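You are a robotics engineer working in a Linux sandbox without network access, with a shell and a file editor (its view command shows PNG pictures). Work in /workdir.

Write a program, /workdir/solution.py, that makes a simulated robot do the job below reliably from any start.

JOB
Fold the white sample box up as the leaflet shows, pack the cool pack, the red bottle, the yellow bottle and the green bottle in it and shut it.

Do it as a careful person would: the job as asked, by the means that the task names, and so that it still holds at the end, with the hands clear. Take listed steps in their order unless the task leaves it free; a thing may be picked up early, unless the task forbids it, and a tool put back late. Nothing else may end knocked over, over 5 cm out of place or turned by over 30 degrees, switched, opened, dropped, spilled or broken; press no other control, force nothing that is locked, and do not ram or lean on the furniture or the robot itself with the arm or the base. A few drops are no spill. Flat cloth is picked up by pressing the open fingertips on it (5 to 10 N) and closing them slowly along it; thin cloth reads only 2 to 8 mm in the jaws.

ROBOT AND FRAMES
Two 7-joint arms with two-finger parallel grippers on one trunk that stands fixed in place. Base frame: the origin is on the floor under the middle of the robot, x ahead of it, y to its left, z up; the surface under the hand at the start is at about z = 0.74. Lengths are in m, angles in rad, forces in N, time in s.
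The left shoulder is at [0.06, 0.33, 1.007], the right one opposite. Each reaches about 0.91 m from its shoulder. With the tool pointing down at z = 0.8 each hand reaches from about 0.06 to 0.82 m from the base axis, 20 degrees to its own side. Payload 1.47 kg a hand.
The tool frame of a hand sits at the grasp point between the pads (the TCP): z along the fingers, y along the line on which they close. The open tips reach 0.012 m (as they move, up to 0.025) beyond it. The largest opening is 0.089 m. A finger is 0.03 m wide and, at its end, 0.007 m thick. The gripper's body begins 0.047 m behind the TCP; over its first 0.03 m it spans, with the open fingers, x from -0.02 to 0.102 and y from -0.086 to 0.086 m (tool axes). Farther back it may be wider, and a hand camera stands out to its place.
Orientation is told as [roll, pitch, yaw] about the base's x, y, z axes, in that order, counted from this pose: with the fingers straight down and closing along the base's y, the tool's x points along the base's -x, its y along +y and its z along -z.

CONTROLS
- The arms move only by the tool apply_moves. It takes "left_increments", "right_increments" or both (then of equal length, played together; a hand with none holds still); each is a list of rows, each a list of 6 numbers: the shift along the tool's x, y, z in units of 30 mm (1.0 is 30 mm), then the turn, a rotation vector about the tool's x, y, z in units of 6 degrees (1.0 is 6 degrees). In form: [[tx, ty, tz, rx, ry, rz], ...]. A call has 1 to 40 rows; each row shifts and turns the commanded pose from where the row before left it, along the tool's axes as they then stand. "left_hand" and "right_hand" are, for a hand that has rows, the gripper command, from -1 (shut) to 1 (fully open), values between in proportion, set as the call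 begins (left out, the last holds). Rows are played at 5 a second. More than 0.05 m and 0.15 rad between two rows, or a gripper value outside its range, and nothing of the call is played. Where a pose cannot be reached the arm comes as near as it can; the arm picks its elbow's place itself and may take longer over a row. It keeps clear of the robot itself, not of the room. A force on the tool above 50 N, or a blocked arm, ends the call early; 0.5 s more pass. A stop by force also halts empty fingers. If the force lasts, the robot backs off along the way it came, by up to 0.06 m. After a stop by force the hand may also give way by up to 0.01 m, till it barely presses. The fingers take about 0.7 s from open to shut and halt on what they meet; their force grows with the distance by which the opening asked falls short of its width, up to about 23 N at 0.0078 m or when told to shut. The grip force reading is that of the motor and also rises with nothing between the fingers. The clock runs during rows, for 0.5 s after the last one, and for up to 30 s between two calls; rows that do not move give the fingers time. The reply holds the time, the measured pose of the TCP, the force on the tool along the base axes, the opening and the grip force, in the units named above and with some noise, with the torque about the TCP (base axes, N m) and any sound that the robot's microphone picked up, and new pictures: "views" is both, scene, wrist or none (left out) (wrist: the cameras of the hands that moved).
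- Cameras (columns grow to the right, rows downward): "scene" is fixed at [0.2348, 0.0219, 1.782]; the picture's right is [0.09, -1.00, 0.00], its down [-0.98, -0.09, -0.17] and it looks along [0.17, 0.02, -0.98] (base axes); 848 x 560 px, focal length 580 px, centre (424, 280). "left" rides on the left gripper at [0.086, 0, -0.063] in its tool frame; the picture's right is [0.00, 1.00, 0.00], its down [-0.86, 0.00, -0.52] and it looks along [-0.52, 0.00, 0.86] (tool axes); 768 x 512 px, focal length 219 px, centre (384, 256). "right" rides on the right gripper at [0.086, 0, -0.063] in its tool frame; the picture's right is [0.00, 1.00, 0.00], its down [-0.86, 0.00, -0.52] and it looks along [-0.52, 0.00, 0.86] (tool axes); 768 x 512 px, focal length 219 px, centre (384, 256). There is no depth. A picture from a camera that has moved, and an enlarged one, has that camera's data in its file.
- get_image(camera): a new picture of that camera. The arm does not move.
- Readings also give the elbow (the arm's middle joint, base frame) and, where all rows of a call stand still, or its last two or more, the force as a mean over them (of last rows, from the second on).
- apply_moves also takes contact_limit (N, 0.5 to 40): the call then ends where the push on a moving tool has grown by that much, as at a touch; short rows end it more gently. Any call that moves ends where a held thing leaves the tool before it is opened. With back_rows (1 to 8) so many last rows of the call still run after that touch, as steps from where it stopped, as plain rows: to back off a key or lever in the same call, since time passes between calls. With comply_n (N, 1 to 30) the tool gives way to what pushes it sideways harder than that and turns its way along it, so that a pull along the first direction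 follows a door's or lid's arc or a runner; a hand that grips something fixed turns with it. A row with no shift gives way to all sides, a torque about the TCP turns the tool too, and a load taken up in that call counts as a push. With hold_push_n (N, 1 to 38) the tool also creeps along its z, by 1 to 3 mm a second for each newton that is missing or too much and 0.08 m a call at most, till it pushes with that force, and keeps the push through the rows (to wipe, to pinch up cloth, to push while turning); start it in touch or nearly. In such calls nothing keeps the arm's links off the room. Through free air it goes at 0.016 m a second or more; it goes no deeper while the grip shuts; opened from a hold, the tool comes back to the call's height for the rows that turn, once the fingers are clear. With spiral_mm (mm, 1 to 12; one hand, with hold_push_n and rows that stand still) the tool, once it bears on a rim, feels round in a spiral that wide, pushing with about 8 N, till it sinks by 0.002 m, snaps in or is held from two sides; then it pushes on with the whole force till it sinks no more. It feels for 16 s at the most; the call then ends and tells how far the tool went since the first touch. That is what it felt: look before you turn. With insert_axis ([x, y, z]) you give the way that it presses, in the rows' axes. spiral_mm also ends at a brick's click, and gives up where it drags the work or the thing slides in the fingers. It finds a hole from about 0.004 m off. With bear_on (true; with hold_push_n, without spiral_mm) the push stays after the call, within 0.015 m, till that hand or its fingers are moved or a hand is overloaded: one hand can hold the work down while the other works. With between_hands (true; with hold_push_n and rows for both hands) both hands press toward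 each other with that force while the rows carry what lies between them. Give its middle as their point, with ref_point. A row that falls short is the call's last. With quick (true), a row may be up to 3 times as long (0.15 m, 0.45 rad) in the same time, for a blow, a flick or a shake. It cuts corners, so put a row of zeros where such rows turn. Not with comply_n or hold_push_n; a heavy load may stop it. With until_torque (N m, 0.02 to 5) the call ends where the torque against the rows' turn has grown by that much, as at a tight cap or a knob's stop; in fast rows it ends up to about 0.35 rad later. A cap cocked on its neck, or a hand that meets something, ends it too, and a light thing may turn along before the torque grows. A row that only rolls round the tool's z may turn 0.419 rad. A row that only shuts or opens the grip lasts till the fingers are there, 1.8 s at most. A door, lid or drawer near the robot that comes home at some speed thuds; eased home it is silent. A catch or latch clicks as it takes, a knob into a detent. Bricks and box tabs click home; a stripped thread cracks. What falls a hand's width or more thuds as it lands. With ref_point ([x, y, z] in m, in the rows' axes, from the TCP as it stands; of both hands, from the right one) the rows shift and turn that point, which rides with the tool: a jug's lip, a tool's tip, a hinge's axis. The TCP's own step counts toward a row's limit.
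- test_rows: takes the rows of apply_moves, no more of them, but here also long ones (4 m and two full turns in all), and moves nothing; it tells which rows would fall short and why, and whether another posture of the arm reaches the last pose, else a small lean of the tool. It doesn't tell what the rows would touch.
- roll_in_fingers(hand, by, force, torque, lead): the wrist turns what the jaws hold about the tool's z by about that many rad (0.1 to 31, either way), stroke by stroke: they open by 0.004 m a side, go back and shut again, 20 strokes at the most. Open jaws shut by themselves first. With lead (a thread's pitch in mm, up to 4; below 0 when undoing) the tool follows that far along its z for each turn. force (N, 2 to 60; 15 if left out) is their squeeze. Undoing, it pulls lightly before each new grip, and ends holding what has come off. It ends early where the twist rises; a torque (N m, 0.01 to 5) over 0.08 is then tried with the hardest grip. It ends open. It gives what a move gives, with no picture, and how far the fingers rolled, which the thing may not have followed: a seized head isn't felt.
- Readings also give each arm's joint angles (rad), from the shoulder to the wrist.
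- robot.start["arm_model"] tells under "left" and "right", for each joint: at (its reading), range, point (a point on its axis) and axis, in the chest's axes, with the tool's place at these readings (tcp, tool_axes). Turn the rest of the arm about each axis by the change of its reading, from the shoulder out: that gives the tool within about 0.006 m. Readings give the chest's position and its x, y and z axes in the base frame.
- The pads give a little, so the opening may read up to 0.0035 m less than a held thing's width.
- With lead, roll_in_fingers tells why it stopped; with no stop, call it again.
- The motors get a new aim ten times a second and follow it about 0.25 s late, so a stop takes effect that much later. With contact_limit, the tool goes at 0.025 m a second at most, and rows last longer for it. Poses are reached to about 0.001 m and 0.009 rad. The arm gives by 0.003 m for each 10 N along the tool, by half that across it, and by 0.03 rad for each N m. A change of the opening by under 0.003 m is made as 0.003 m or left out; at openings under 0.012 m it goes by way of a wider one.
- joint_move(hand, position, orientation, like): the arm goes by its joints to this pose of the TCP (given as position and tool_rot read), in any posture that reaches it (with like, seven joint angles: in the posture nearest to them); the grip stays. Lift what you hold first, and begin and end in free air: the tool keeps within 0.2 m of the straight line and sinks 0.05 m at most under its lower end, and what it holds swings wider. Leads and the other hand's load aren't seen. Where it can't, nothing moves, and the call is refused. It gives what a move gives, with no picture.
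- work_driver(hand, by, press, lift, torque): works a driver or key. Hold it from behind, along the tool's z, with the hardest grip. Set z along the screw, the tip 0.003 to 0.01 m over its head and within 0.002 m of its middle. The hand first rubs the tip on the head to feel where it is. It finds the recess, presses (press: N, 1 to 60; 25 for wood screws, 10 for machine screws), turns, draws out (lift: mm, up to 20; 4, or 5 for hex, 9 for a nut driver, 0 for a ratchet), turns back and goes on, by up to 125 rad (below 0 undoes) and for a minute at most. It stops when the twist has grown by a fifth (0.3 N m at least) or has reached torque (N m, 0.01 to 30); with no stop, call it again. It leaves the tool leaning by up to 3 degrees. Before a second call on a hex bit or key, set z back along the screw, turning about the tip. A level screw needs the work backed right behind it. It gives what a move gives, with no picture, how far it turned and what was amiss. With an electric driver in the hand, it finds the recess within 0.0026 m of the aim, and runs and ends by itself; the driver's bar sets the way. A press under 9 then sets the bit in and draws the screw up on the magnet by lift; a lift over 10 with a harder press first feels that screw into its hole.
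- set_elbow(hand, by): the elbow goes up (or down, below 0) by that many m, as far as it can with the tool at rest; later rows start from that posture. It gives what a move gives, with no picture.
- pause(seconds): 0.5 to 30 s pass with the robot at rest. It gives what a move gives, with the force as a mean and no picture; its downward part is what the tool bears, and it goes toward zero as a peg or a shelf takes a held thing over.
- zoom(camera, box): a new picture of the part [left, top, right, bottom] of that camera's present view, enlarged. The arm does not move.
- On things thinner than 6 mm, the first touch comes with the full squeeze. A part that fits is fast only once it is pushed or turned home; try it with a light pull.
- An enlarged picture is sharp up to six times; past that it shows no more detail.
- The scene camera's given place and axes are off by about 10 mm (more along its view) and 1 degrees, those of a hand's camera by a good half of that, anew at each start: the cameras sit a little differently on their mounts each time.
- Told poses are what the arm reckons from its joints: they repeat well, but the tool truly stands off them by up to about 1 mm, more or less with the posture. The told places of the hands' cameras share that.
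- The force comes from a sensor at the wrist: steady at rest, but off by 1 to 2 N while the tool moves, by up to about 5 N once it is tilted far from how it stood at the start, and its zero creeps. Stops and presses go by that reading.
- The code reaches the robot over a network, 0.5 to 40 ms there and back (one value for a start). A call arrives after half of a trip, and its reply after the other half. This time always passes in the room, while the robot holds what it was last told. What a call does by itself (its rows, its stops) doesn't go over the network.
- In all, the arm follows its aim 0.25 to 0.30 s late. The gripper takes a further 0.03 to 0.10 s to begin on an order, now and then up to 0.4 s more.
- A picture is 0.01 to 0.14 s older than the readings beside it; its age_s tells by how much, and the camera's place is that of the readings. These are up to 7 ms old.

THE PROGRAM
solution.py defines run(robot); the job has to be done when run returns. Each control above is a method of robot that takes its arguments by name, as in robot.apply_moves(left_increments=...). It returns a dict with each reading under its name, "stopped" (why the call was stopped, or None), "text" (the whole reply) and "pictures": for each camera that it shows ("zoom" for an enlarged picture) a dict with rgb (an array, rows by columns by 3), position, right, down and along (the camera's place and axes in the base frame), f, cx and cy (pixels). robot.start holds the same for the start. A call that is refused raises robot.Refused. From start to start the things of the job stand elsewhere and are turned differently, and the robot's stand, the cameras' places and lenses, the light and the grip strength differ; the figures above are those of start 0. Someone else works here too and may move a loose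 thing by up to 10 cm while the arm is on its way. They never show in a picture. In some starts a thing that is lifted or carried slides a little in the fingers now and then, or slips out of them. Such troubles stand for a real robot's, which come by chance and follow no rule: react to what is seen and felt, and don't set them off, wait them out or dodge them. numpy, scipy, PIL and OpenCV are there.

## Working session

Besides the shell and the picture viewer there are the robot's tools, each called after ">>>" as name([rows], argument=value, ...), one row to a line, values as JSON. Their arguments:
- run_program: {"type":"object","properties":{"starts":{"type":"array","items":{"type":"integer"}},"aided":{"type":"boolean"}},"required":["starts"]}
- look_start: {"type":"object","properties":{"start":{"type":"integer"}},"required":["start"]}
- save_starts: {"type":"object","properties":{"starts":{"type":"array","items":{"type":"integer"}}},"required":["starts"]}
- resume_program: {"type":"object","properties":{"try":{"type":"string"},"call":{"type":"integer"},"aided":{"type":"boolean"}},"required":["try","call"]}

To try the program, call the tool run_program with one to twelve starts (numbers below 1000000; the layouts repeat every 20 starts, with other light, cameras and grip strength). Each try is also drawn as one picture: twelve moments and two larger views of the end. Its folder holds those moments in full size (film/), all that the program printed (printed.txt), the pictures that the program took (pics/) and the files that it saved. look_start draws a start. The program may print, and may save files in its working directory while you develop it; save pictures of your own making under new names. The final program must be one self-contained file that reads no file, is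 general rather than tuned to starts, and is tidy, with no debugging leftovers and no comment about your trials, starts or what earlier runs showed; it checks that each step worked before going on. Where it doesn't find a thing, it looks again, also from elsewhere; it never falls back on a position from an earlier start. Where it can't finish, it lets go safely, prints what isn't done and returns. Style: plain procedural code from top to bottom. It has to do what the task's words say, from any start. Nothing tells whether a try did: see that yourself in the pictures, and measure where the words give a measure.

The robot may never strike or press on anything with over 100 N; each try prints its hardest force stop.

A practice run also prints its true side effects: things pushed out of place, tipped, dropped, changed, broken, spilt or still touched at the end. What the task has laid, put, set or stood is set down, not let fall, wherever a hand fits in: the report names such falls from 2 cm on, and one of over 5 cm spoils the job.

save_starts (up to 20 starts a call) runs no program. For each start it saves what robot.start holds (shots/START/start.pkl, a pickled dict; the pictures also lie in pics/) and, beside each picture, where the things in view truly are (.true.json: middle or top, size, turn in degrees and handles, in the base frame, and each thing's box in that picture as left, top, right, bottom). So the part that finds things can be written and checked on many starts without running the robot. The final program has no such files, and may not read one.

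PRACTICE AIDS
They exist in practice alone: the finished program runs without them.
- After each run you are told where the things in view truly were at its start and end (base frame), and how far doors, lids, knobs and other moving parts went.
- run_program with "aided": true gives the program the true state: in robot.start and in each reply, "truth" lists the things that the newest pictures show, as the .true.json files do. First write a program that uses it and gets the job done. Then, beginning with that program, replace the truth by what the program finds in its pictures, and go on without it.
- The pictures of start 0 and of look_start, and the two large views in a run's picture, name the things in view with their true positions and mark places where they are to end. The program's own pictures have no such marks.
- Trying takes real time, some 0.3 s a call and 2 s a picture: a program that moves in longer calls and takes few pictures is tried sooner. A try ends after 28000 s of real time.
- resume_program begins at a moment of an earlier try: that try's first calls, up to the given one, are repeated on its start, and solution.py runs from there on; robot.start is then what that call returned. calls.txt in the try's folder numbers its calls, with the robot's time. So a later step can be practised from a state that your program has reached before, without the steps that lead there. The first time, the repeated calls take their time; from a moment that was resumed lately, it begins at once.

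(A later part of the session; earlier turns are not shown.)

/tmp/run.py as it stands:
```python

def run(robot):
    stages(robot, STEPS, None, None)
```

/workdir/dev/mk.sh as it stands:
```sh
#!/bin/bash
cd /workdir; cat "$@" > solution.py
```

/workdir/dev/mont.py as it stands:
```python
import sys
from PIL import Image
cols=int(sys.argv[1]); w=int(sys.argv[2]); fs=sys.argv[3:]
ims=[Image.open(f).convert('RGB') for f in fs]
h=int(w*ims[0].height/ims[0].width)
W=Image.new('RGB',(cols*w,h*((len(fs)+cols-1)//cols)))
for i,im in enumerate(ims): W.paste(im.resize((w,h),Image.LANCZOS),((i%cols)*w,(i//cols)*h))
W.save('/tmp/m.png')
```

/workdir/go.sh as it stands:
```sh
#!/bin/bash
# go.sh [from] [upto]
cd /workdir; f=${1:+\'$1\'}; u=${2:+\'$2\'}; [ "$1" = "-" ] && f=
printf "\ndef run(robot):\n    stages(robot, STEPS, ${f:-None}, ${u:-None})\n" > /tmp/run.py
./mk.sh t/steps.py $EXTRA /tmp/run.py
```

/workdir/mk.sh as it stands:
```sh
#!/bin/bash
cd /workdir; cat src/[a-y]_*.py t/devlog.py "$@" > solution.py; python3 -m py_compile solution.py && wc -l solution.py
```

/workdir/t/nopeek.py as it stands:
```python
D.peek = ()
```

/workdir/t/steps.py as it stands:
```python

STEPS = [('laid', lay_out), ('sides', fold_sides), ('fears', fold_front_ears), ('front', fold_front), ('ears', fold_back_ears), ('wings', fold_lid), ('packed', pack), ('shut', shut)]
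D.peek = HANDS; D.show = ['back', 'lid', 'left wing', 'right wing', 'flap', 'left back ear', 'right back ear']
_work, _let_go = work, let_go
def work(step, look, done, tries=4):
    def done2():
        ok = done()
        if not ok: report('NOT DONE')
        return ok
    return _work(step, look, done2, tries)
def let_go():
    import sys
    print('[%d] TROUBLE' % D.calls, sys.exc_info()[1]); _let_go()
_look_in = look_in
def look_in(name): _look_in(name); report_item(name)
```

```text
truly, parts that move: white sample box left side turns from 90 (shut) to 0 (open) degrees: 0 at the start, 0 to 143.3 on the way, 89 at the end; white sample box left back ear turns from 90 (shut) to 0 (open) degrees: 0 at the start, -18.6 to 172 on the way, 89.6 at the end; white sample box back wall turns from 90 (shut) to 0 (open) degrees: -0 at the start, -0.4 to 90.6 on the way, 87.1 at the end; white sample box left front ear turns from 90 (shut) to 0 (open) degrees: -0 at the start, -18.6 to 169.2 on the way, 89.5 at the end; white sample box front wall turns from 90 (shut) to 0 (open) degrees: -0 at the start, -0 to 91.7 on the way, 89.3 at the end; white sample box wall top turns from 90 (shut) to 0 (open) degrees: -0 at the start, -0 to 97.9 on the way, 85.8 at the end; white sample box left lid wing turns from 90 (shut) to 0 (open) degrees: 0 at the start, -0.9 to 104.3 on the way, 87.2 at the end; white sample box inner wall turns from 90 (shut) to 0 (open) degrees: 0 at the start, 0 to 101 on the way, 93.2 at the end
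The box is folded, packed and shut.

start 107: the program ran to its end; ended at 765 s after 397 calls; force stops 0; side effects: none; picture: runs/071_start107/film.png
truly, at the start (base frame, m): white sample box middle [0.482, 0.34, 0.741], turned -24.0 degrees; cool pack middle [0.41, -0.183, 0.758], turned -127.0 degrees; white sample box inside top [0.483, 0.342, 0.743], turned -24.0 degrees; red bottle middle [0.43, -0.056, 0.763], turned -127.0 degrees; yellow bottle middle [0.478, -0.092, 0.763], turned -127.0 degrees; green bottle middle [0.526, -0.128, 0.763], turned -127.0 degrees; white sample board middle [0.446, -0.135, 0.744], turned -127.0 degrees; white sample box inner wall middle [0.426, 0.212, 0.741], turned to 0.0 degrees (shut 90.0, open 0.0); white sample box wall top middle [0.436, 0.235, 0.741], turned to -0.0 degrees (shut 90.0, open 0.0); white sample box front wall middle [0.446, 0.257, 0.741], turned to -0.0 degrees (shut 90.0, open 0.0); white sample box left front ear middle [0.337, 0.303, 0.741], turned to -0.0 degrees (shut 90.0, open 0.0); white sample box right front ear middle [0.553, 0.208, 0.741], turned to -0.0 degrees (shut 90.0, open 0.0); white sample box left side middle [0.374, 0.388, 0.741], turned to 0.0 degrees (shut 90.0, open 0.0); white sample box right side middle [0.59, 0.292, 0.741], turned to 0.0 degrees (shut 90.0, open 0.0); white sample box back wall middle [0.519, 0.423, 0.741], turned to -0.0 degrees (shut 90.0, open 0.0); white sample box left back ear middle [0.411, 0.471, 0.741], turned to 0.0 degrees (shut 90.0, open 0.0)
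truly, at the end (base frame, m): white sample box inside top [0.346, 0.223, 0.743], turned -94.0 degrees; white sample box right lid wing middle [0.343, 0.131, 0.769], turned to 87.3 degrees (shut 90.0, open 0.0); white sample box left lid wing middle [0.355, 0.316, 0.769], turned to 87.2 degrees (shut 90.0, open 0.0); white sample box right side middle [0.339, 0.127, 0.763], turned to 89.1 degrees (shut 90.0, open 0.0); white sample box left side middle [0.351, 0.32, 0.763], turned to 88.9 degrees (shut 90.0, open 0.0); white sample box left back ear middle [0.415, 0.292, 0.763], turned to 89.3 degrees (shut 90.0, open 0.0); white sample box lid middle [0.352, 0.223, 0.785], turned to 92.2 degrees (shut 90.0, open 0.0); white sample box wall top middle [0.279, 0.228, 0.785], turned to 86.4 degrees (shut 90.0, open 0.0); white sample box back wall middle [0.415, 0.219, 0.763], turned to 87.0 degrees (shut 90.0, open 0.0); white sample box lid flap middle [0.287, 0.227, 0.769], turned to 87.1 degrees (shut 90.0, open 0.0); white sample box inner wall middle [0.283, 0.227, 0.764], turned to 92.6 degrees (shut 90.0, open 0.0); white sample box front wall middle [0.276, 0.228, 0.763], turned to 89.3 degrees (shut 90.0, open 0.0); white sample board middle [0.446, -0.135, 0.744], turned -127.0 degrees
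truly, parts that move: white sample box inner wall turns from 90 (shut) to 0 (open) degrees: 0 at the start, 0 to 109.2 on the way, 92.6 at the end; white sample box wall top turns from 90 (shut) to 0 (open) degrees: -0 at the start, -0 to 97.6 on the way, 86.4 at the end; white sample box front wall turns from 90 (shut) to 0 (open) degrees: -0 at the start, -0 to 91.6 on the way, 89.3 at the end; white sample box left front ear turns from 90 (shut) to 0 (open) degrees: -0 at the start, -19.6 to 168.8 on the way, 89.5 at the end; white sample box right front ear turns from 90 (shut) to 0 (open) degrees: -0 at the start, -9.5 to 167.6 on the way, 89.5 at the end; white sample box left side turns from 90 (shut) to 0 (open) degrees: 0 at the start, 0 to 143.8 on the way, 88.9 at the end; white sample box right side turns from 90 (shut) to 0 (open) degrees: 0 at the start, 0 to 139.4 on the way, 89.1 at the end; white sample box back wall turns from 90 (shut) to 0 (open) degrees: -0 at the start, -0.4 to 90.6 on the way, 87 at the end
The box is folded, packed and shut.

start 109: the program ran to its end; ended at 777 s after 399 calls; force stops 0; side effects: none; picture: runs/071_start109/film.png
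truly, at the start (base frame, m): white sample box middle [0.365, 0.367, 0.741], turned -39.0 degrees; cool pack middle [0.432, -0.023, 0.758], turned 73.0 degrees; white sample box inside top [0.367, 0.369, 0.743], turned -39.0 degrees; red bottle middle [0.457, -0.149, 0.763], turned 73.0 degrees; yellow bottle middle [0.4, -0.132, 0.763], turned 73.0 degrees; green bottle middle [0.342, -0.115, 0.763], turned 73.0 degrees; white sample board middle [0.415, -0.081, 0.744], turned 73.0 degrees; white sample box right side middle [0.457, 0.293, 0.741], turned to 0.0 degrees (shut 90.0, open 0.0); white sample box front wall middle [0.308, 0.297, 0.741], turned to -0.0 degrees (shut 90.0, open 0.0); white sample box right front ear middle [0.399, 0.221, 0.741], turned to -0.0 degrees (shut 90.0, open 0.0); white sample box wall top middle [0.293, 0.277, 0.741], turned to -0.0 degrees (shut 90.0, open 0.0); white sample box back wall middle [0.423, 0.438, 0.741], turned to -0.0 degrees (shut 90.0, open 0.0); white sample box right back ear middle [0.514, 0.363, 0.741], turned to 0.0 degrees (shut 90.0, open 0.0); white sample box inner wall middle [0.277, 0.258, 0.741], turned to 0.0 degrees (shut 90.0, open 0.0); box leaflet middle [0.785, -0.03, 0.873], turned -89.0 degrees; white sample box left side middle [0.274, 0.442, 0.741], turned to 0.0 degrees (shut 90.0, open 0.0)
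truly, at the end (base frame, m): white sample box inside top [0.384, 0.228, 0.743], turned -92.0 degrees; white sample box right lid wing middle [0.383, 0.135, 0.769], turned to 87.2 degrees (shut 90.0, open 0.0); white sample box left lid wing middle [0.389, 0.321, 0.769], turned to 87.2 degrees (shut 90.0, open 0.0); white sample box right side middle [0.379, 0.132, 0.763], turned to 89.0 degrees (shut 90.0, open 0.0); white sample box left side middle [0.385, 0.325, 0.763], turned to 88.9 degrees (shut 90.0, open 0.0); white sample box lid middle [0.389, 0.228, 0.785], turned to 92.1 degrees (shut 90.0, open 0.0); white sample box wall top middle [0.316, 0.231, 0.785], turned to 85.5 degrees (shut 90.0, open 0.0); white sample box back wall middle [0.452, 0.226, 0.763], turned to 87.0 degrees (shut 90.0, open 0.0); white sample box lid flap middle [0.324, 0.23, 0.769], turned to 87.1 degrees (shut 90.0, open 0.0); white sample box inner wall middle [0.32, 0.23, 0.764], turned to 93.5 degrees (shut 90.0, open 0.0); white sample box front wall middle [0.313, 0.231, 0.763], turned to 89.3 degrees (shut 90.0, open 0.0); white sample board middle [0.415, -0.081, 0.744], turned 73.0 degrees; box leaflet middle [0.785, -0.03, 0.873], turned -89.0 degrees
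truly, parts that move: white sample box right side turns from 90 (shut) to 0 (open) degrees: 0 at the start, 0 to 140.3 on the way, 89 at the end; white sample box front wall turns from 90 (shut) to 0 (open) degrees: -0 at the start, -0 to 91.7 on the way, 89.3 at the end; white sample box right front ear turns from 90 (shut) to 0 (open) degrees: -0 at the start, -11.6 to 171.1 on the way, 89.5 at the end; white sample box wall top turns from 90 (shut) to 0 (open) degrees: -0 at the start, -0 to 97.8 on the way, 85.5 at the end; white sample box back wall turns from 90 (shut) to 0 (open) degrees: -0 at the start, -0.3 to 90.6 on the way, 87 at the end; white sample box right back ear turns from 90 (shut) to 0 (open) degrees: 0 at the start, -11.6 to 172 on the way, 89.3 at the end; white sample box inner wall turns from 90 (shut) to 0 (open) degrees: 0 at the start, 0 to 108.8 on the way, 93.5 at the end; white sample box left side turns from 90 (shut) to 0 (open) degrees: 0 at the start, 0 to 143.4 on the way, 88.9 at the end
The box is folded, packed and shut.

start 111: the program ran to its end; ended at 759 s after 390 calls; force stops 0; side effects: none; picture: runs/071_start111/film.png
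truly, at the start (base frame, m): white sample box middle [0.457, 0.276, 0.741], turned 39.0 degrees; cool pack middle [0.375, 0.003, 0.758], turned 177.0 degrees; white sample box inside top [0.456, 0.278, 0.743], turned 39.0 degrees; red bottle middle [0.491, 0.058, 0.763], turned 177.0 degrees; yellow bottle middle [0.488, -0.002, 0.763], turned 177.0 degrees; green bottle middle [0.485, -0.062, 0.763], turned 177.0 degrees; white sample board middle [0.435, 0.0, 0.744], turned 177.0 degrees; white sample box left back ear middle [0.309, 0.271, 0.741], turned to 0.0 degrees (shut 90.0, open 0.0); white sample box back wall middle [0.4, 0.347, 0.741], turned to -0.0 degrees (shut 90.0, open 0.0); white sample box left side middle [0.366, 0.201, 0.741], turned to 0.0 degrees (shut 90.0, open 0.0); white sample box left lid wing middle [0.26, 0.346, 0.741], turned to 0.0 degrees (shut 90.0, open 0.0); white sample box lid middle [0.345, 0.413, 0.741], turned to -0.0 degrees (shut 90.0, open 0.0); white sample box left front ear middle [0.425, 0.13, 0.741], turned to -0.0 degrees (shut 90.0, open 0.0); white sample box front wall middle [0.515, 0.206, 0.741], turned to -0.0 degrees (shut 90.0, open 0.0); white sample box right back ear middle [0.491, 0.421, 0.741], turned to 0.0 degrees (shut 90.0, open 0.0); white sample box wall top middle [0.531, 0.187, 0.741], turned to -0.0 degrees (shut 90.0, open 0.0)
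truly, at the end (base frame, m): white sample box middle [0.391, 0.256, 0.741], turned -90.0 degrees; white sample box inside top [0.393, 0.256, 0.743], turned -90.0 degrees; white sample box left lid wing middle [0.395, 0.349, 0.77], turned to 87.2 degrees (shut 90.0, open 0.0); white sample box right lid wing middle [0.395, 0.163, 0.77], turned to 87.3 degrees (shut 90.0, open 0.0); white sample box right side middle [0.391, 0.159, 0.763], turned to 89.3 degrees (shut 90.0, open 0.0); white sample box left side middle [0.391, 0.353, 0.763], turned to 89.0 degrees (shut 90.0, open 0.0); white sample box lid middle [0.398, 0.256, 0.786], turned to 91.9 degrees (shut 90.0, open 0.0); white sample box wall top middle [0.325, 0.256, 0.785], turned to 87.9 degrees (shut 90.0, open 0.0); white sample box back wall middle [0.461, 0.256, 0.763], turned to 86.9 degrees (shut 90.0, open 0.0); white sample box lid flap middle [0.333, 0.256, 0.77], turned to 87.3 degrees (shut 90.0, open 0.0); white sample box inner wall middle [0.329, 0.256, 0.764], turned to 91.1 degrees (shut 90.0, open 0.0); white sample box front wall middle [0.322, 0.256, 0.763], turned to 89.3 degrees (shut 90.0, open 0.0); white sample board middle [0.435, 0.0, 0.744], turned 177.0 degrees
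truly, parts that move: white sample box left back ear turns from 90 (shut) to 0 (open) degrees: 0 at the start, -19 to 172 on the way, 89.3 at the end; white sample box back wall turns from 90 (shut) to 0 (open) degrees: -0 at the start, -0.5 to 90.4 on the way, 86.9 at the end; white sample box left side turns from 90 (shut) to 0 (open) degrees: 0 at the start, 0 to 143.6 on the way, 89 at the end; white sample box left lid wing turns from 90 (shut) to 0 (open) degrees: 0 at the start, -1.3 to 103.8 on the way, 87.2 at the end; white sample box lid turns from 90 (shut) to 0 (open) degrees: -0 at the start, -0.1 to 91.9 on the way, 91.9 at the end; white sample box left front ear turns from 90 (shut) to 0 (open) degrees: -0 at the start, -19 to 170.8 on the way, 89.5 at the end; white sample box front wall turns from 90 (shut) to 0 (open) degrees: -0 at the start, -0.3 to 91.7 on the way, 89.3 at the end; white sample box right back ear turns from 90 (shut) to 0 (open) degrees: 0 at the start, -13.8 to 172 on the way, 89.3 at the end
The box is folded, packed and shut.

start 117: the program ran to its end; ended at 786 s after 411 calls; force stops 0; side effects: none; picture: runs/071_start117/film.png
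truly, at the start (base frame, m): white sample box middle [0.502, 0.218, 0.741], turned -125.0 degrees; cool pack middle [0.529, -0.137, 0.758], turned 82.0 degrees; white sample box inside top [0.503, 0.217, 0.743], turned -125.0 degrees; red bottle middle [0.572, -0.258, 0.763], turned 82.0 degrees; yellow bottle middle [0.513, -0.249, 0.763], turned 82.0 degrees; green bottle middle [0.453, -0.24, 0.763], turned 82.0 degrees; white sample box right side middle [0.435, 0.121, 0.741], turned to 0.0 degrees (shut 90.0, open 0.0); white sample box right back ear middle [0.509, 0.07, 0.741], turned to 0.0 degrees (shut 90.0, open 0.0); white sample box right front ear middle [0.358, 0.174, 0.741], turned to -0.0 degrees (shut 90.0, open 0.0); white sample box back wall middle [0.577, 0.167, 0.741], turned to -0.0 degrees (shut 90.0, open 0.0); white sample box front wall middle [0.427, 0.27, 0.741], turned to -0.0 degrees (shut 90.0, open 0.0); white sample box wall top middle [0.407, 0.284, 0.741], turned to -0.0 degrees (shut 90.0, open 0.0); white sample board middle [0.52, -0.196, 0.744], turned 82.0 degrees; white sample box right lid wing middle [0.588, 0.028, 0.741], turned to 0.0 degrees (shut 90.0, open 0.0); white sample box inner wall middle [0.387, 0.298, 0.741], turned to 0.0 degrees (shut 90.0, open 0.0); white sample box lid middle [0.647, 0.118, 0.741], turned to 0.0 degrees (shut 90.0, open 0.0)
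truly, at the end (base frame, m): white sample box inside top [0.416, 0.226, 0.743], turned -93.0 degrees; white sample box right lid wing middle [0.413, 0.133, 0.77], turned to 87.3 degrees (shut 90.0, open 0.0); white sample box left lid wing middle [0.423, 0.318, 0.77], turned to 87.2 degrees (shut 90.0, open 0.0); white sample box right side middle [0.408, 0.129, 0.763], turned to 89.2 degrees (shut 90.0, open 0.0); white sample box left side middle [0.419, 0.322, 0.763], turned to 88.9 degrees (shut 90.0, open 0.0); white sample box lid middle [0.421, 0.225, 0.786], turned to 91.9 degrees (shut 90.0, open 0.0); white sample box wall top middle [0.348, 0.229, 0.785], turned to 87.0 degrees (shut 90.0, open 0.0); white sample box back wall middle [0.484, 0.222, 0.763], turned to 86.9 degrees (shut 90.0, open 0.0); white sample box lid flap middle [0.356, 0.229, 0.77], turned to 87.3 degrees (shut 90.0, open 0.0); white sample box inner wall middle [0.352, 0.229, 0.764], turned to 92.0 degrees (shut 90.0, open 0.0); white sample box front wall middle [0.345, 0.23, 0.763], turned to 89.3 degrees (shut 90.0, open 0.0); white sample board middle [0.52, -0.196, 0.744], turned 82.0 degrees
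truly, parts that move: white sample box right side turns from 90 (shut) to 0 (open) degrees: 0 at the start, 0 to 139.6 on the way, 89.2 at the end; white sample box right back ear turns from 90 (shut) to 0 (open) degrees: 0 at the start, -9.8 to 172 on the way, 90 at the end; white sample box right front ear turns from 90 (shut) to 0 (open) degrees: -0 at the start, -9.8 to 170.9 on the way, 89.5 at the end; white sample box back wall turns from 90 (shut) to 0 (open) degrees: -0 at the start, -0.2 to 90.6 on the way, 86.9 at the end; white sample box front wall turns from 90 (shut) to 0 (open) degrees: -0 at the start, -0 to 91.7 on the way, 89.3 at the end; white sample box wall top turns from 90 (shut) to 0 (open) degrees: -0 at the start, -0 to 97.7 on the way, 87 at the end; white sample box right lid wing turns from 90 (shut) to 0 (open) degrees: 0 at the start, 0 to 104.7 on the way, 87.3 at the end; white sample box inner wall turns from 90 (shut) to 0 (open) degrees: 0 at the start, 0 to 108.9 on the way, 92 at the end
The box is folded, packed and shut.

start 118: the program ran to its end; ended at 731 s after 386 calls; force stops 0; side effects: none; picture: runs/071_start118/film.png
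truly, at the start (base frame, m): white sample box middle [0.363, 0.334, 0.741], turned -66.0 degrees; cool pack middle [0.506, -0.062, 0.758], turned -34.0 degrees; white sample box inside top [0.365, 0.335, 0.743], turned -66.0 degrees; red bottle middle [0.379, -0.049, 0.763], turned -34.0 degrees; yellow bottle middle [0.412, 0.001, 0.763], turned -34.0 degrees; green bottle middle [0.446, 0.051, 0.763], turned -34.0 degrees; white sample box left back ear middle [0.398, 0.478, 0.741], turned to 0.0 degrees (shut 90.0, open 0.0); white sample box back wall middle [0.446, 0.371, 0.741], turned to -0.0 degrees (shut 90.0, open 0.0); white sample box left lid wing middle [0.484, 0.505, 0.741], turned to 0.0 degrees (shut 90.0, open 0.0); white sample box left side middle [0.316, 0.443, 0.741], turned to 0.0 degrees (shut 90.0, open 0.0); white sample box lid middle [0.525, 0.405, 0.741], turned to 0.0 degrees (shut 90.0, open 0.0); white sample board middle [0.457, -0.029, 0.744], turned -34.0 degrees; white sample box right back ear middle [0.493, 0.262, 0.741], turned to 0.0 degrees (shut 90.0, open 0.0); white sample box lid flap middle [0.599, 0.437, 0.741], turned to 0.0 degrees (shut 90.0, open 0.0); white sample box front wall middle [0.28, 0.298, 0.741], turned to -0.0 degrees (shut 90.0, open 0.0); white sample box left front ear middle [0.231, 0.405, 0.741], turned to -0.0 degrees (shut 90.0, open 0.0)
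truly, at the end (base frame, m): white sample box middle [0.382, 0.255, 0.741], turned -92.0 degrees; white sample box inside top [0.384, 0.255, 0.743], turned -92.0 degrees; white sample box right lid wing middle [0.383, 0.162, 0.769], turned to 87.4 degrees (shut 90.0, open 0.0); white sample box left lid wing middle [0.39, 0.348, 0.769], turned to 87.2 degrees (shut 90.0, open 0.0); white sample box right side middle [0.378, 0.159, 0.763], turned to 89.7 degrees (shut 90.0, open 0.0); white sample box left side middle [0.386, 0.352, 0.763], turned to 89.0 degrees (shut 90.0, open 0.0); white sample box lid middle [0.389, 0.255, 0.785], turned to 92.1 degrees (shut 90.0, open 0.0); white sample box left front ear middle [0.319, 0.328, 0.763], turned to 89.5 degrees (shut 90.0, open 0.0); white sample box wall top middle [0.316, 0.258, 0.785], turned to 88.0 degrees (shut 90.0, open 0.0); white sample box back wall middle [0.452, 0.252, 0.763], turned to 86.9 degrees (shut 90.0, open 0.0); white sample box lid flap middle [0.325, 0.257, 0.769], turned to 87.1 degrees (shut 90.0, open 0.0); white sample box inner wall middle [0.32, 0.258, 0.764], turned to 91.1 degrees (shut 90.0, open 0.0); white sample box front wall middle [0.313, 0.258, 0.763], turned to 89.3 degrees (shut 90.0, open 0.0); white sample board middle [0.457, -0.029, 0.744], turned -34.0 degrees; box leaflet middle [0.78, 0.051, 0.873], turned -103.0 degrees
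truly, parts that move: white sample box left back ear turns from 90 (shut) to 0 (open) degrees: 0 at the start, -16 to 172 on the way, 89.3 at the end; white sample box back wall turns from 90 (shut) to 0 (open) degrees: -0 at the start, -0.3 to 90.6 on the way, 86.9 at the end; white sample box left lid wing turns from 90 (shut) to 0 (open) degrees: 0 at the start, -1.1 to 104.3 on the way, 87.2 at the end; white sample box left side turns from 90 (shut) to 0 (open) degrees: 0 at the start, 0 to 142.3 on the way, 89 at the end; white sample box lid turns from 90 (shut) to 0 (open) degrees: 0 at the start, -0.1 to 92.1 on the way, 92.1 at the end; white sample box right back ear turns from 90 (shut) to 0 (open) degrees: 0 at the start, -11.7 to 172 on the way, 89.3 at the end; white sample box lid flap turns from 90 (shut) to 0 (open) degrees: 0 at the start, -1.2 to 107.8 on the way, 87.1 at the end; white sample box front wall turns from 90 (shut) to 0 (open) degrees: -0 at the start, -0 to 91.7 on the way, 89.3 at the end
The box is folded, packed and shut.

start 119: the program ran to its end; ended at 732 s after 388 calls; force stops 0; side effects: none; picture: runs/071_start119/film.png
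truly, at the start (base frame, m): white sample box middle [0.584, 0.316, 0.741], turned -55.0 degrees; cool pack middle [0.669, -0.091, 0.758], turned 2.0 degrees; white sample box inside top [0.585, 0.317, 0.743], turned -55.0 degrees; red bottle middle [0.558, -0.155, 0.763], turned 2.0 degrees; yellow bottle middle [0.556, -0.095, 0.763], turned 2.0 degrees; green bottle middle [0.554, -0.035, 0.763], turned 2.0 degrees; white sample box inner wall middle [0.468, 0.236, 0.741], turned to 0.0 degrees (shut 90.0, open 0.0); white sample box wall top middle [0.489, 0.25, 0.741], turned to -0.0 degrees (shut 90.0, open 0.0); white sample box left front ear middle [0.44, 0.36, 0.741], turned to -0.0 degrees (shut 90.0, open 0.0); white sample box front wall middle [0.509, 0.265, 0.741], turned to -0.0 degrees (shut 90.0, open 0.0); white sample box left side middle [0.516, 0.413, 0.741], turned to 0.0 degrees (shut 90.0, open 0.0); white sample box right front ear middle [0.575, 0.166, 0.741], turned to -0.0 degrees (shut 90.0, open 0.0); white sample board middle [0.609, -0.093, 0.744], turned 2.0 degrees; white sample box right side middle [0.651, 0.219, 0.741], turned to 0.0 degrees (shut 90.0, open 0.0); white sample box left back ear middle [0.59, 0.464, 0.741], turned to 0.0 degrees (shut 90.0, open 0.0)
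truly, at the end (base frame, m): white sample box inside top [0.442, 0.215, 0.743], turned -92.0 degrees; white sample box right lid wing middle [0.442, 0.122, 0.77], turned to 87.2 degrees (shut 90.0, open 0.0); white sample box left lid wing middle [0.448, 0.308, 0.77], turned to 87.2 degrees (shut 90.0, open 0.0); white sample box right side middle [0.437, 0.118, 0.763], turned to 88.9 degrees (shut 90.0, open 0.0); white sample box left side middle [0.444, 0.312, 0.763], turned to 88.9 degrees (shut 90.0, open 0.0); white sample box right back ear middle [0.504, 0.14, 0.763], turned to 89.3 degrees (shut 90.0, open 0.0); white sample box lid middle [0.448, 0.215, 0.786], turned to 92.0 degrees (shut 90.0, open 0.0); white sample box right front ear middle [0.372, 0.148, 0.763], turned to 89.5 degrees (shut 90.0, open 0.0); white sample box left front ear middle [0.377, 0.287, 0.763], turned to 89.5 degrees (shut 90.0, open 0.0); white sample box wall top middle [0.375, 0.217, 0.785], turned to 84.4 degrees (shut 90.0, open 0.0); white sample box back wall middle [0.511, 0.213, 0.763], turned to 86.9 degrees (shut 90.0, open 0.0); white sample box inner wall middle [0.378, 0.217, 0.764], turned to 94.6 degrees (shut 90.0, open 0.0); white sample box front wall middle [0.371, 0.217, 0.763], turned to 89.3 degrees (shut 90.0, open 0.0); white sample board middle [0.609, -0.093, 0.744], turned 2.0 degrees
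truly, parts that move: white sample box inner wall turns from 90 (shut) to 0 (open) degrees: 0 at the start, 0 to 109.6 on the way, 94.6 at the end; white sample box wall top turns from 90 (shut) to 0 (open) degrees: -0 at the start, -0 to 96 on the way, 84.4 at the end; white sample box left front ear turns from 90 (shut) to 0 (open) degrees: -0 at the start, -19.2 to 168 on the way, 89.5 at the end; white sample box front wall turns from 90 (shut) to 0 (open) degrees: -0 at the start, -0 to 91.7 on the way, 89.3 at the end; white sample box left side turns from 90 (shut) to 0 (open) degrees: 0 at the start, 0 to 143.7 on the way, 88.9 at the end; white sample box right front ear turns from 90 (shut) to 0 (open) degrees: -0 at the start, -9 to 167.7 on the way, 89.5 at the end; white sample box right side turns from 90 (shut) to 0 (open) degrees: 0 at the start, 0 to 139.2 on the way, 88.9 at the end; white sample box left back ear turns from 90 (shut) to 0 (open) degrees: 0 at the start, -19.2 to 172 on the way, 89.3 at the end
The box is folded, packed and shut.
```

```bash
cd /workdir; cp solution.py /tmp/solution_071.py; rm -rf /tmp/src_071; cp -r src /tmp/src_071; ls runs/071_start104 runs/071_start104/film; ls runs/071_start104/pics | grep png | tail -50 | tr '\n' ' '; tail -130 runs/071_start104/calls.txt | cut -c1-150
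```

```text
runs/071_start104:
calls.txt
film
film.png
pics
printed.txt
solution.py

runs/071_start104/film:
00_0s.png
01_41s.png
02_66s.png
03_105s.png
04_157s.png
05_223s.png
06_283s.png
07_395s.png
08_548s.png
09_719s.png
10_799s.png
11_939s.png
292_left.png 293_right.png 302_left.png 303_right.png 306_right.png 311_left.png 312_right.png 321_left.png 322_right.png 325_right.png 359_left.png 368_left.png 369_right.png 377_right.png 381_right.png 385_right.png 392_right.png 393_right.png 401_right.png 405_right.png 411_right.png 417_right.png 418_right.png 423_right.png 429_right.png 435_right.png 436_right.png 440_right.png 447_right.png 453_right.png 454_right.png 458_right.png 465_right.png 471_right.png 472_right.png 474_left.png 475_right.png 483_left.png 484_right.png 490_left.png 491_right.png 501_right.png 505_left.png 506_right.png 510_right.png 514_left.png 515_right.png 518_right.png 522_left.png 523_right.png 341 665.8 s apply_moves
342 667.3 s apply_moves
343 669.5 s apply_moves
344 672.8 s apply_moves
345 672.8 s get_image
346 673.0 s get_image
347 674.7 s apply_moves
348 675.5 s joint_move
349 676.5 s apply_moves
350 680.9 s apply_moves
351 682.0 s joint_move
352 683.5 s apply_moves
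353 683.6 s get_image
354 690.4 s apply_moves
355 691.3 s joint_move
356 692.8 s apply_moves
357 692.9 s get_image
358 694.2 s apply_moves
359 696.5 s apply_moves
360 698.3 s apply_moves
361 699.4 s apply_moves
362 704.6 s apply_moves
363 704.6 s get_image
364 707.1 s apply_moves
365 710.0 s apply_moves
366 711.5 s apply_moves
367 713.1 s apply_moves
368 715.0 s apply_moves
369 715.1 s get_image
370 715.2 s get_image
371 719.2 s apply_moves
372 720.1 s joint_move
373 721.6 s apply_moves
374 721.6 s get_image
375 723.0 s apply_moves
376 725.3 s apply_moves
377 726.9 s apply_moves
378 728.0 s apply_moves
379 735.8 s apply_moves
380 735.8 s get_image
381 738.3 s apply_moves
382 741.2 s apply_moves
383 742.7 s apply_moves
384 744.3 s apply_moves
385 747.9 s apply_moves
386 747.9 s get_image
387 748.0 s get_image
388 751.9 s apply_moves
389 752.9 s joint_move
390 754.6 s apply_moves
391 754.6 s get_image
392 755.9 s apply_moves
393 758.3 s apply_moves
394 760.0 s apply_moves
395 761.2 s apply_moves
396 768.5 s apply_moves
397 768.6 s get_image
398 770.2 s apply_moves
399 773.1 s apply_moves
400 774.6 s apply_moves
401 776.2 s apply_moves
402 779.7 s apply_moves
403 779.8 s get_image
404 779.9 s get_image
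405 783.4 s apply_moves
406 784.4 s joint_move
407 785.9 s apply_moves
408 786.0 s get_image
409 787.3 s apply_moves
410 789.6 s apply_moves
411 791.2 s apply_moves
412 792.3 s apply_moves
413 799.5 s apply_moves
414 799.5 s get_image
415 802.0 s apply_moves
416 804.8 s apply_moves
417 806.4 s apply_moves
418 807.9 s apply_moves
419 811.5 s apply_moves
420 811.5 s get_image
421 811.6 s get_image
422 816.1 s apply_moves
423 816.2 s get_image
424 816.2 s get_image
425 820.0 s apply_moves
426 824.7 s apply_moves
427 829.2 s apply_moves
428 832.0 s apply_moves
429 834.1 s apply_moves
430 835.7 s apply_moves
431 837.0 s apply_moves
432 837.0 s get_image
433 837.1 s get_image
434 840.5 s apply_moves
435 841.6 s apply_moves
436 844.0 s apply_moves
437 852.1 s apply_moves
438 852.1 s get_image
439 852.2 s get_image
440 857.5 s apply_moves
441 861.0 s apply_moves
442 862.8 s apply_moves
443 864.5 s apply_moves
444 865.9 s apply_moves
445 867.6 s apply_moves
446 868.6 s apply_moves
447 871.0 s apply_moves
448 872.5 s apply_moves
449 872.6 s get_image
450 876.4 s apply_moves
451 878.2 s apply_moves
452 884.1 s apply_moves
453 884.2 s get_image
454 884.2 s get_image
455 893.8 s apply_moves
456 899.8 s apply_moves
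457 899.8 s get_image
458 903.7 s apply_moves
459 905.4 s apply_moves
460 911.4 s apply_moves
461 911.4 s get_image
462 911.5 s get_image
463 921.2 s apply_moves
464 927.1 s apply_moves
465 927.2 s get_image
466 931.1 s apply_moves
467 932.9 s apply_moves
468 938.8 s apply_moves
469 938.9 s get_image
470 938.9 s get_image
```

View /workdir/runs/071_start104/film.png

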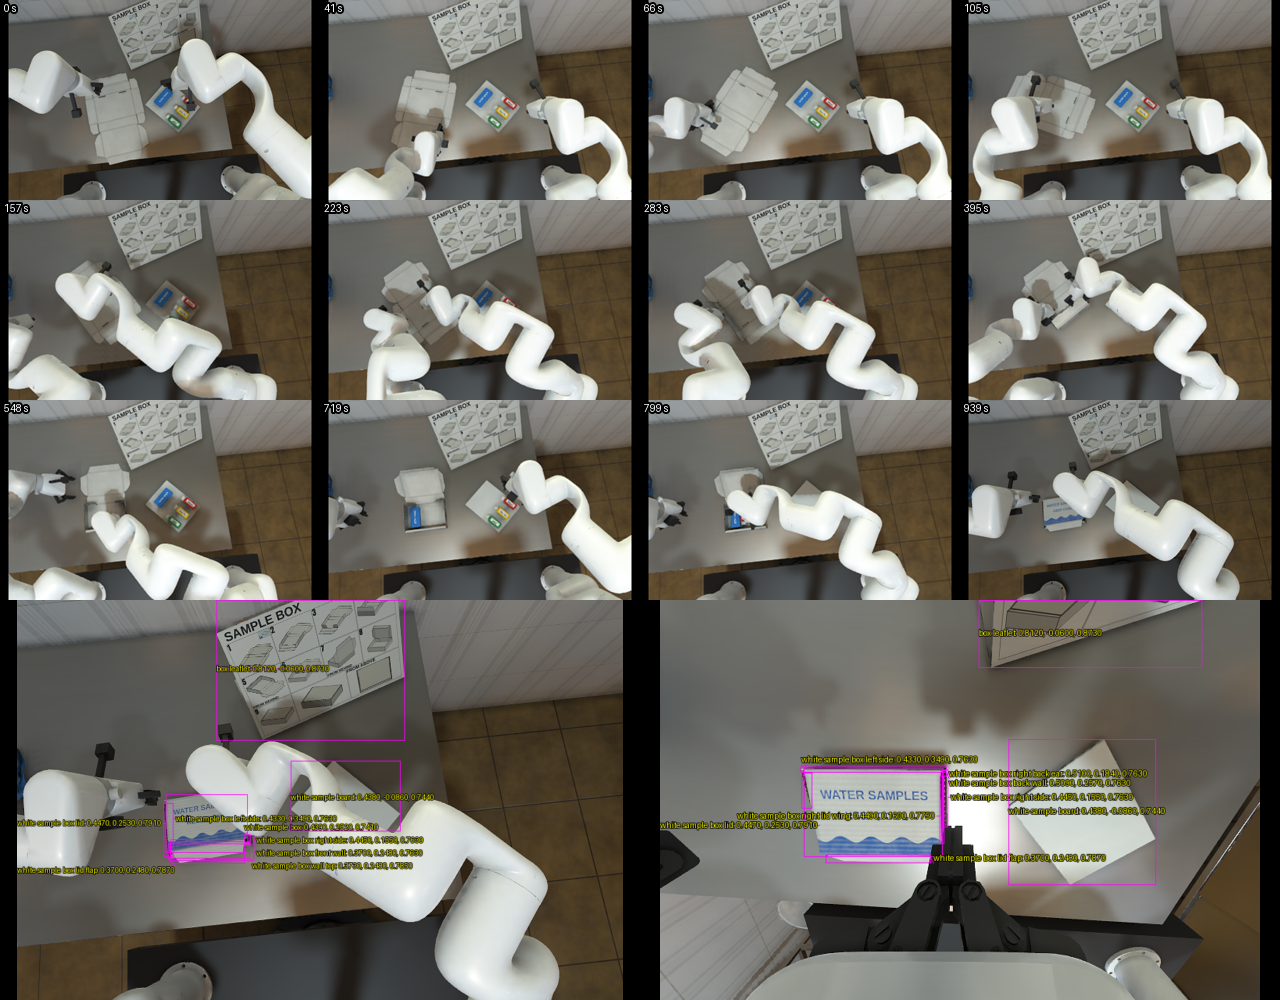

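```bash
cd /workdir/runs/071_start104/pics; python3 /workdir/dev/mont.py 3 600 472_right.png 474_left.png 475_right.png 483_left.png 484_right.png 490_left.png 491_right.png 501_right.png 506_right.png
```

```text
(no output)
```

View /tmp/m.png

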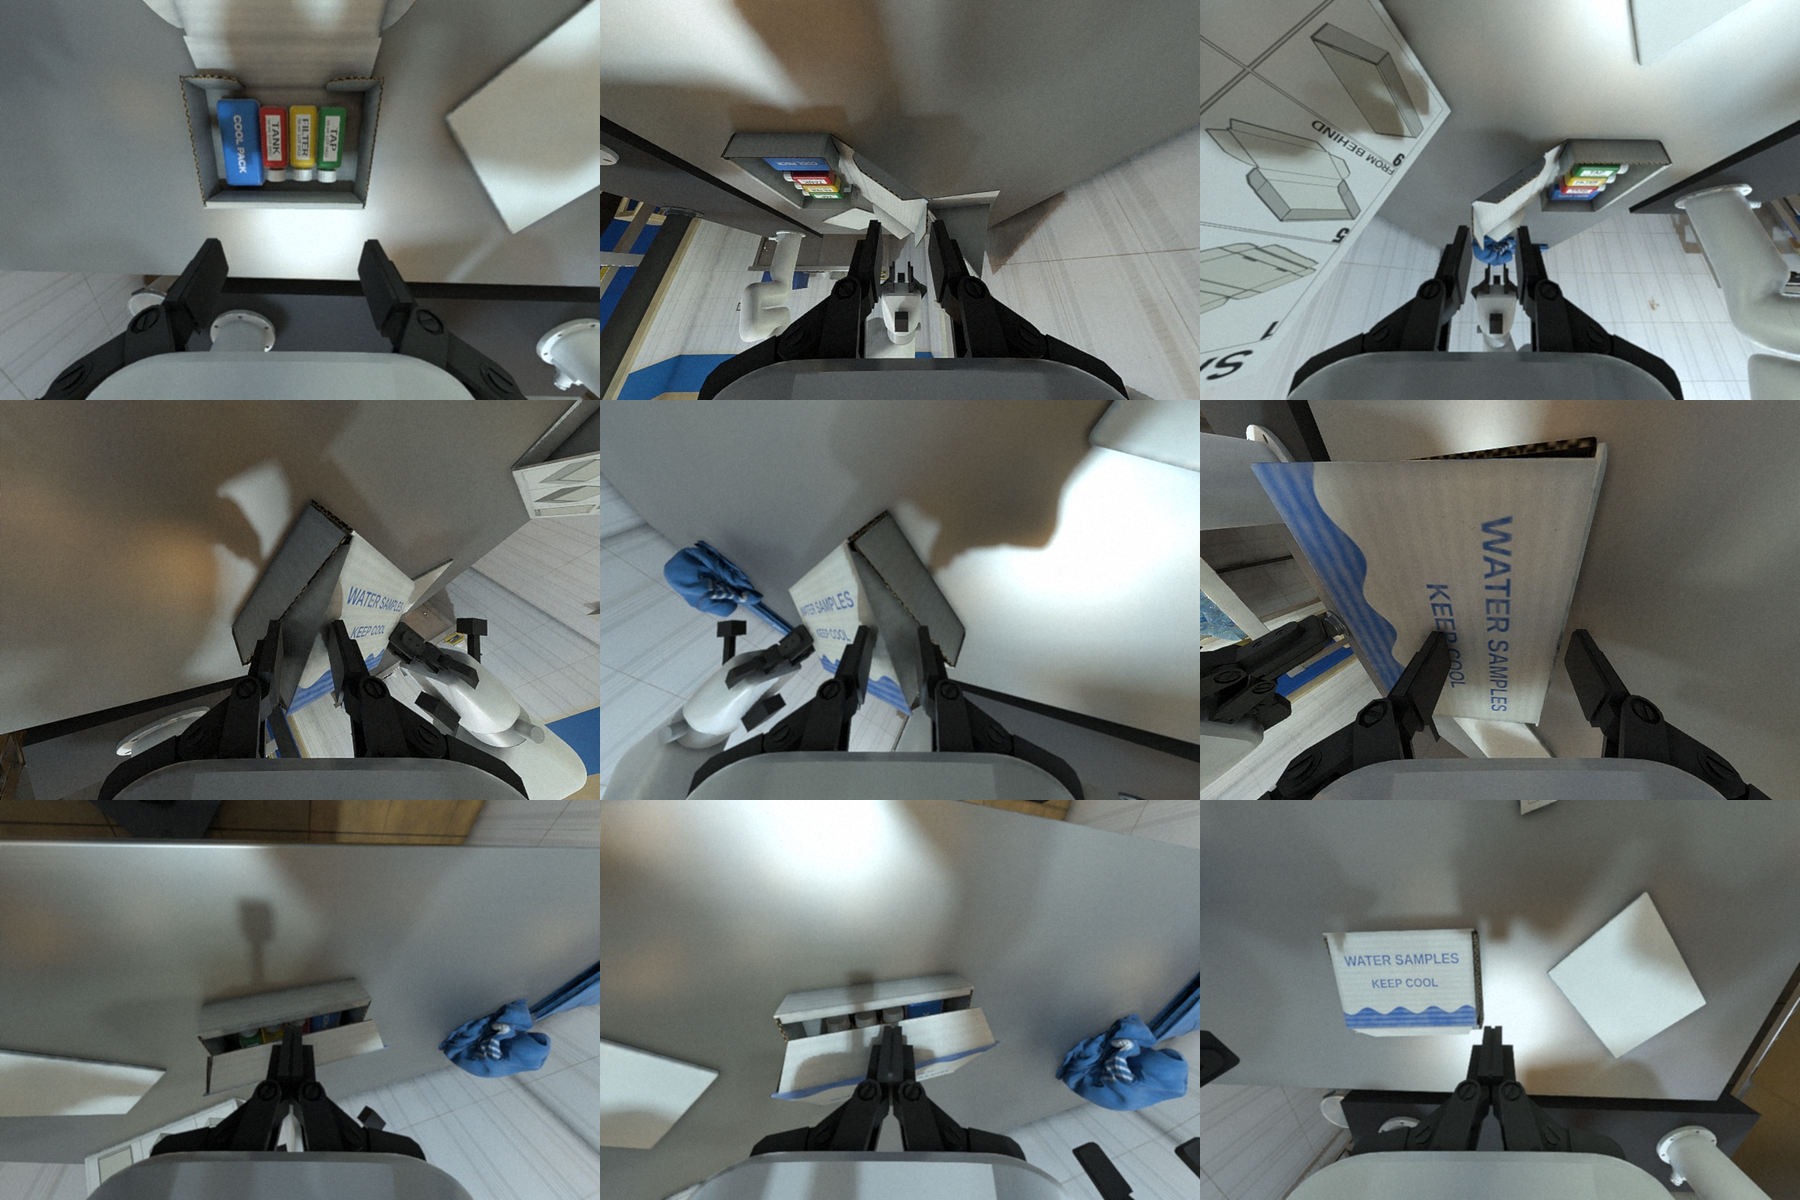

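```bash
cd /workdir; EXTRA=t/nopeek.py ./go.sh -
```

```text
1954 solution.py
```

>>> run_program(starts=[104], aided=true)

```text
start 104: the program ran to its end; ended at 897 s after 447 calls; force stops 0; side effects: none; picture: runs/072_start104/film.png
truly, at the start (base frame, m): white sample box middle [0.469, 0.205, 0.741], turned 98.0 degrees; cool pack middle [0.482, -0.045, 0.758], turned 44.0 degrees; white sample box inside top [0.467, 0.205, 0.743], turned 98.0 degrees; red bottle middle [0.441, -0.167, 0.763], turned 44.0 degrees; yellow bottle middle [0.4, -0.123, 0.763], turned 44.0 degrees; green bottle middle [0.358, -0.08, 0.763], turned 44.0 degrees; white sample box right side middle [0.453, 0.323, 0.741], turned to 0.0 degrees (shut 90.0, open 0.0); white sample box front wall middle [0.559, 0.217, 0.741], turned to -0.0 degrees (shut 90.0, open 0.0); white sample box back wall middle [0.379, 0.194, 0.741], turned to -0.0 degrees (shut 90.0, open 0.0); white sample box right front ear middle [0.545, 0.335, 0.741], turned to -0.0 degrees (shut 90.0, open 0.0); white sample board middle [0.438, -0.086, 0.744], turned 44.0 degrees; white sample box wall top middle [0.583, 0.221, 0.741], turned to -0.0 degrees (shut 90.0, open 0.0); white sample box right back ear middle [0.364, 0.311, 0.741], turned to 0.0 degrees (shut 90.0, open 0.0); white sample box inner wall middle [0.607, 0.224, 0.741], turned to 0.0 degrees (shut 90.0, open 0.0); white sample box left side middle [0.484, 0.088, 0.741], turned to 0.0 degrees (shut 90.0, open 0.0); white sample box left front ear middle [0.576, 0.101, 0.741], turned to -0.0 degrees (shut 90.0, open 0.0)
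truly, at the end (base frame, m): white sample box middle [0.431, 0.252, 0.741], turned -88.0 degrees; white sample box right lid wing middle [0.438, 0.159, 0.775], turned to 87.2 degrees (shut 90.0, open 0.0); white sample box left lid wing middle [0.431, 0.345, 0.775], turned to 87.0 degrees (shut 90.0, open 0.0); white sample box right side middle [0.434, 0.155, 0.763], turned to 89.1 degrees (shut 90.0, open 0.0); white sample box left side middle [0.428, 0.349, 0.763], turned to 88.9 degrees (shut 90.0, open 0.0); white sample box lid middle [0.439, 0.252, 0.791], turned to 87.6 degrees (shut 90.0, open 0.0); white sample box back wall middle [0.501, 0.255, 0.763], turned to 86.5 degrees (shut 90.0, open 0.0); white sample box wall top middle [0.365, 0.25, 0.785], turned to 86.6 degrees (shut 90.0, open 0.0); white sample box lid flap middle [0.362, 0.25, 0.787], turned to 41.9 degrees (shut 90.0, open 0.0); white sample box front wall middle [0.362, 0.25, 0.763], turned to 89.3 degrees (shut 90.0, open 0.0); white sample board middle [0.438, -0.086, 0.744], turned 44.0 degrees; box leaflet middle [0.812, -0.06, 0.873], turned -71.0 degrees
truly, parts that move: white sample box right side turns from 90 (shut) to 0 (open) degrees: 0 at the start, 0 to 139 on the way, 89.1 at the end; white sample box front wall turns from 90 (shut) to 0 (open) degrees: -0 at the start, -0 to 91.6 on the way, 89.3 at the end; white sample box back wall turns from 90 (shut) to 0 (open) degrees: -0 at the start, -0.3 to 90.5 on the way, 86.5 at the end; white sample box right front ear turns from 90 (shut) to 0 (open) degrees: -0 at the start, -8.7 to 165.3 on the way, 89.5 at the end; white sample box wall top turns from 90 (shut) to 0 (open) degrees: -0 at the start, -0 to 97.2 on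 the way, 86.6 at the end; white sample box right back ear turns from 90 (shut) to 0 (open) degrees: 0 at the start, -8.6 to 172 on the way, 89.3 at the end; white sample box inner wall turns from 90 (shut) to 0 (open) degrees: 0 at the start, 0 to 109.4 on the way, 92.4 at the end; white sample box left side turns from 90 (shut) to 0 (open) degrees: 0 at the start, 0 to 142.4 on the way, 88.9 at the end
```

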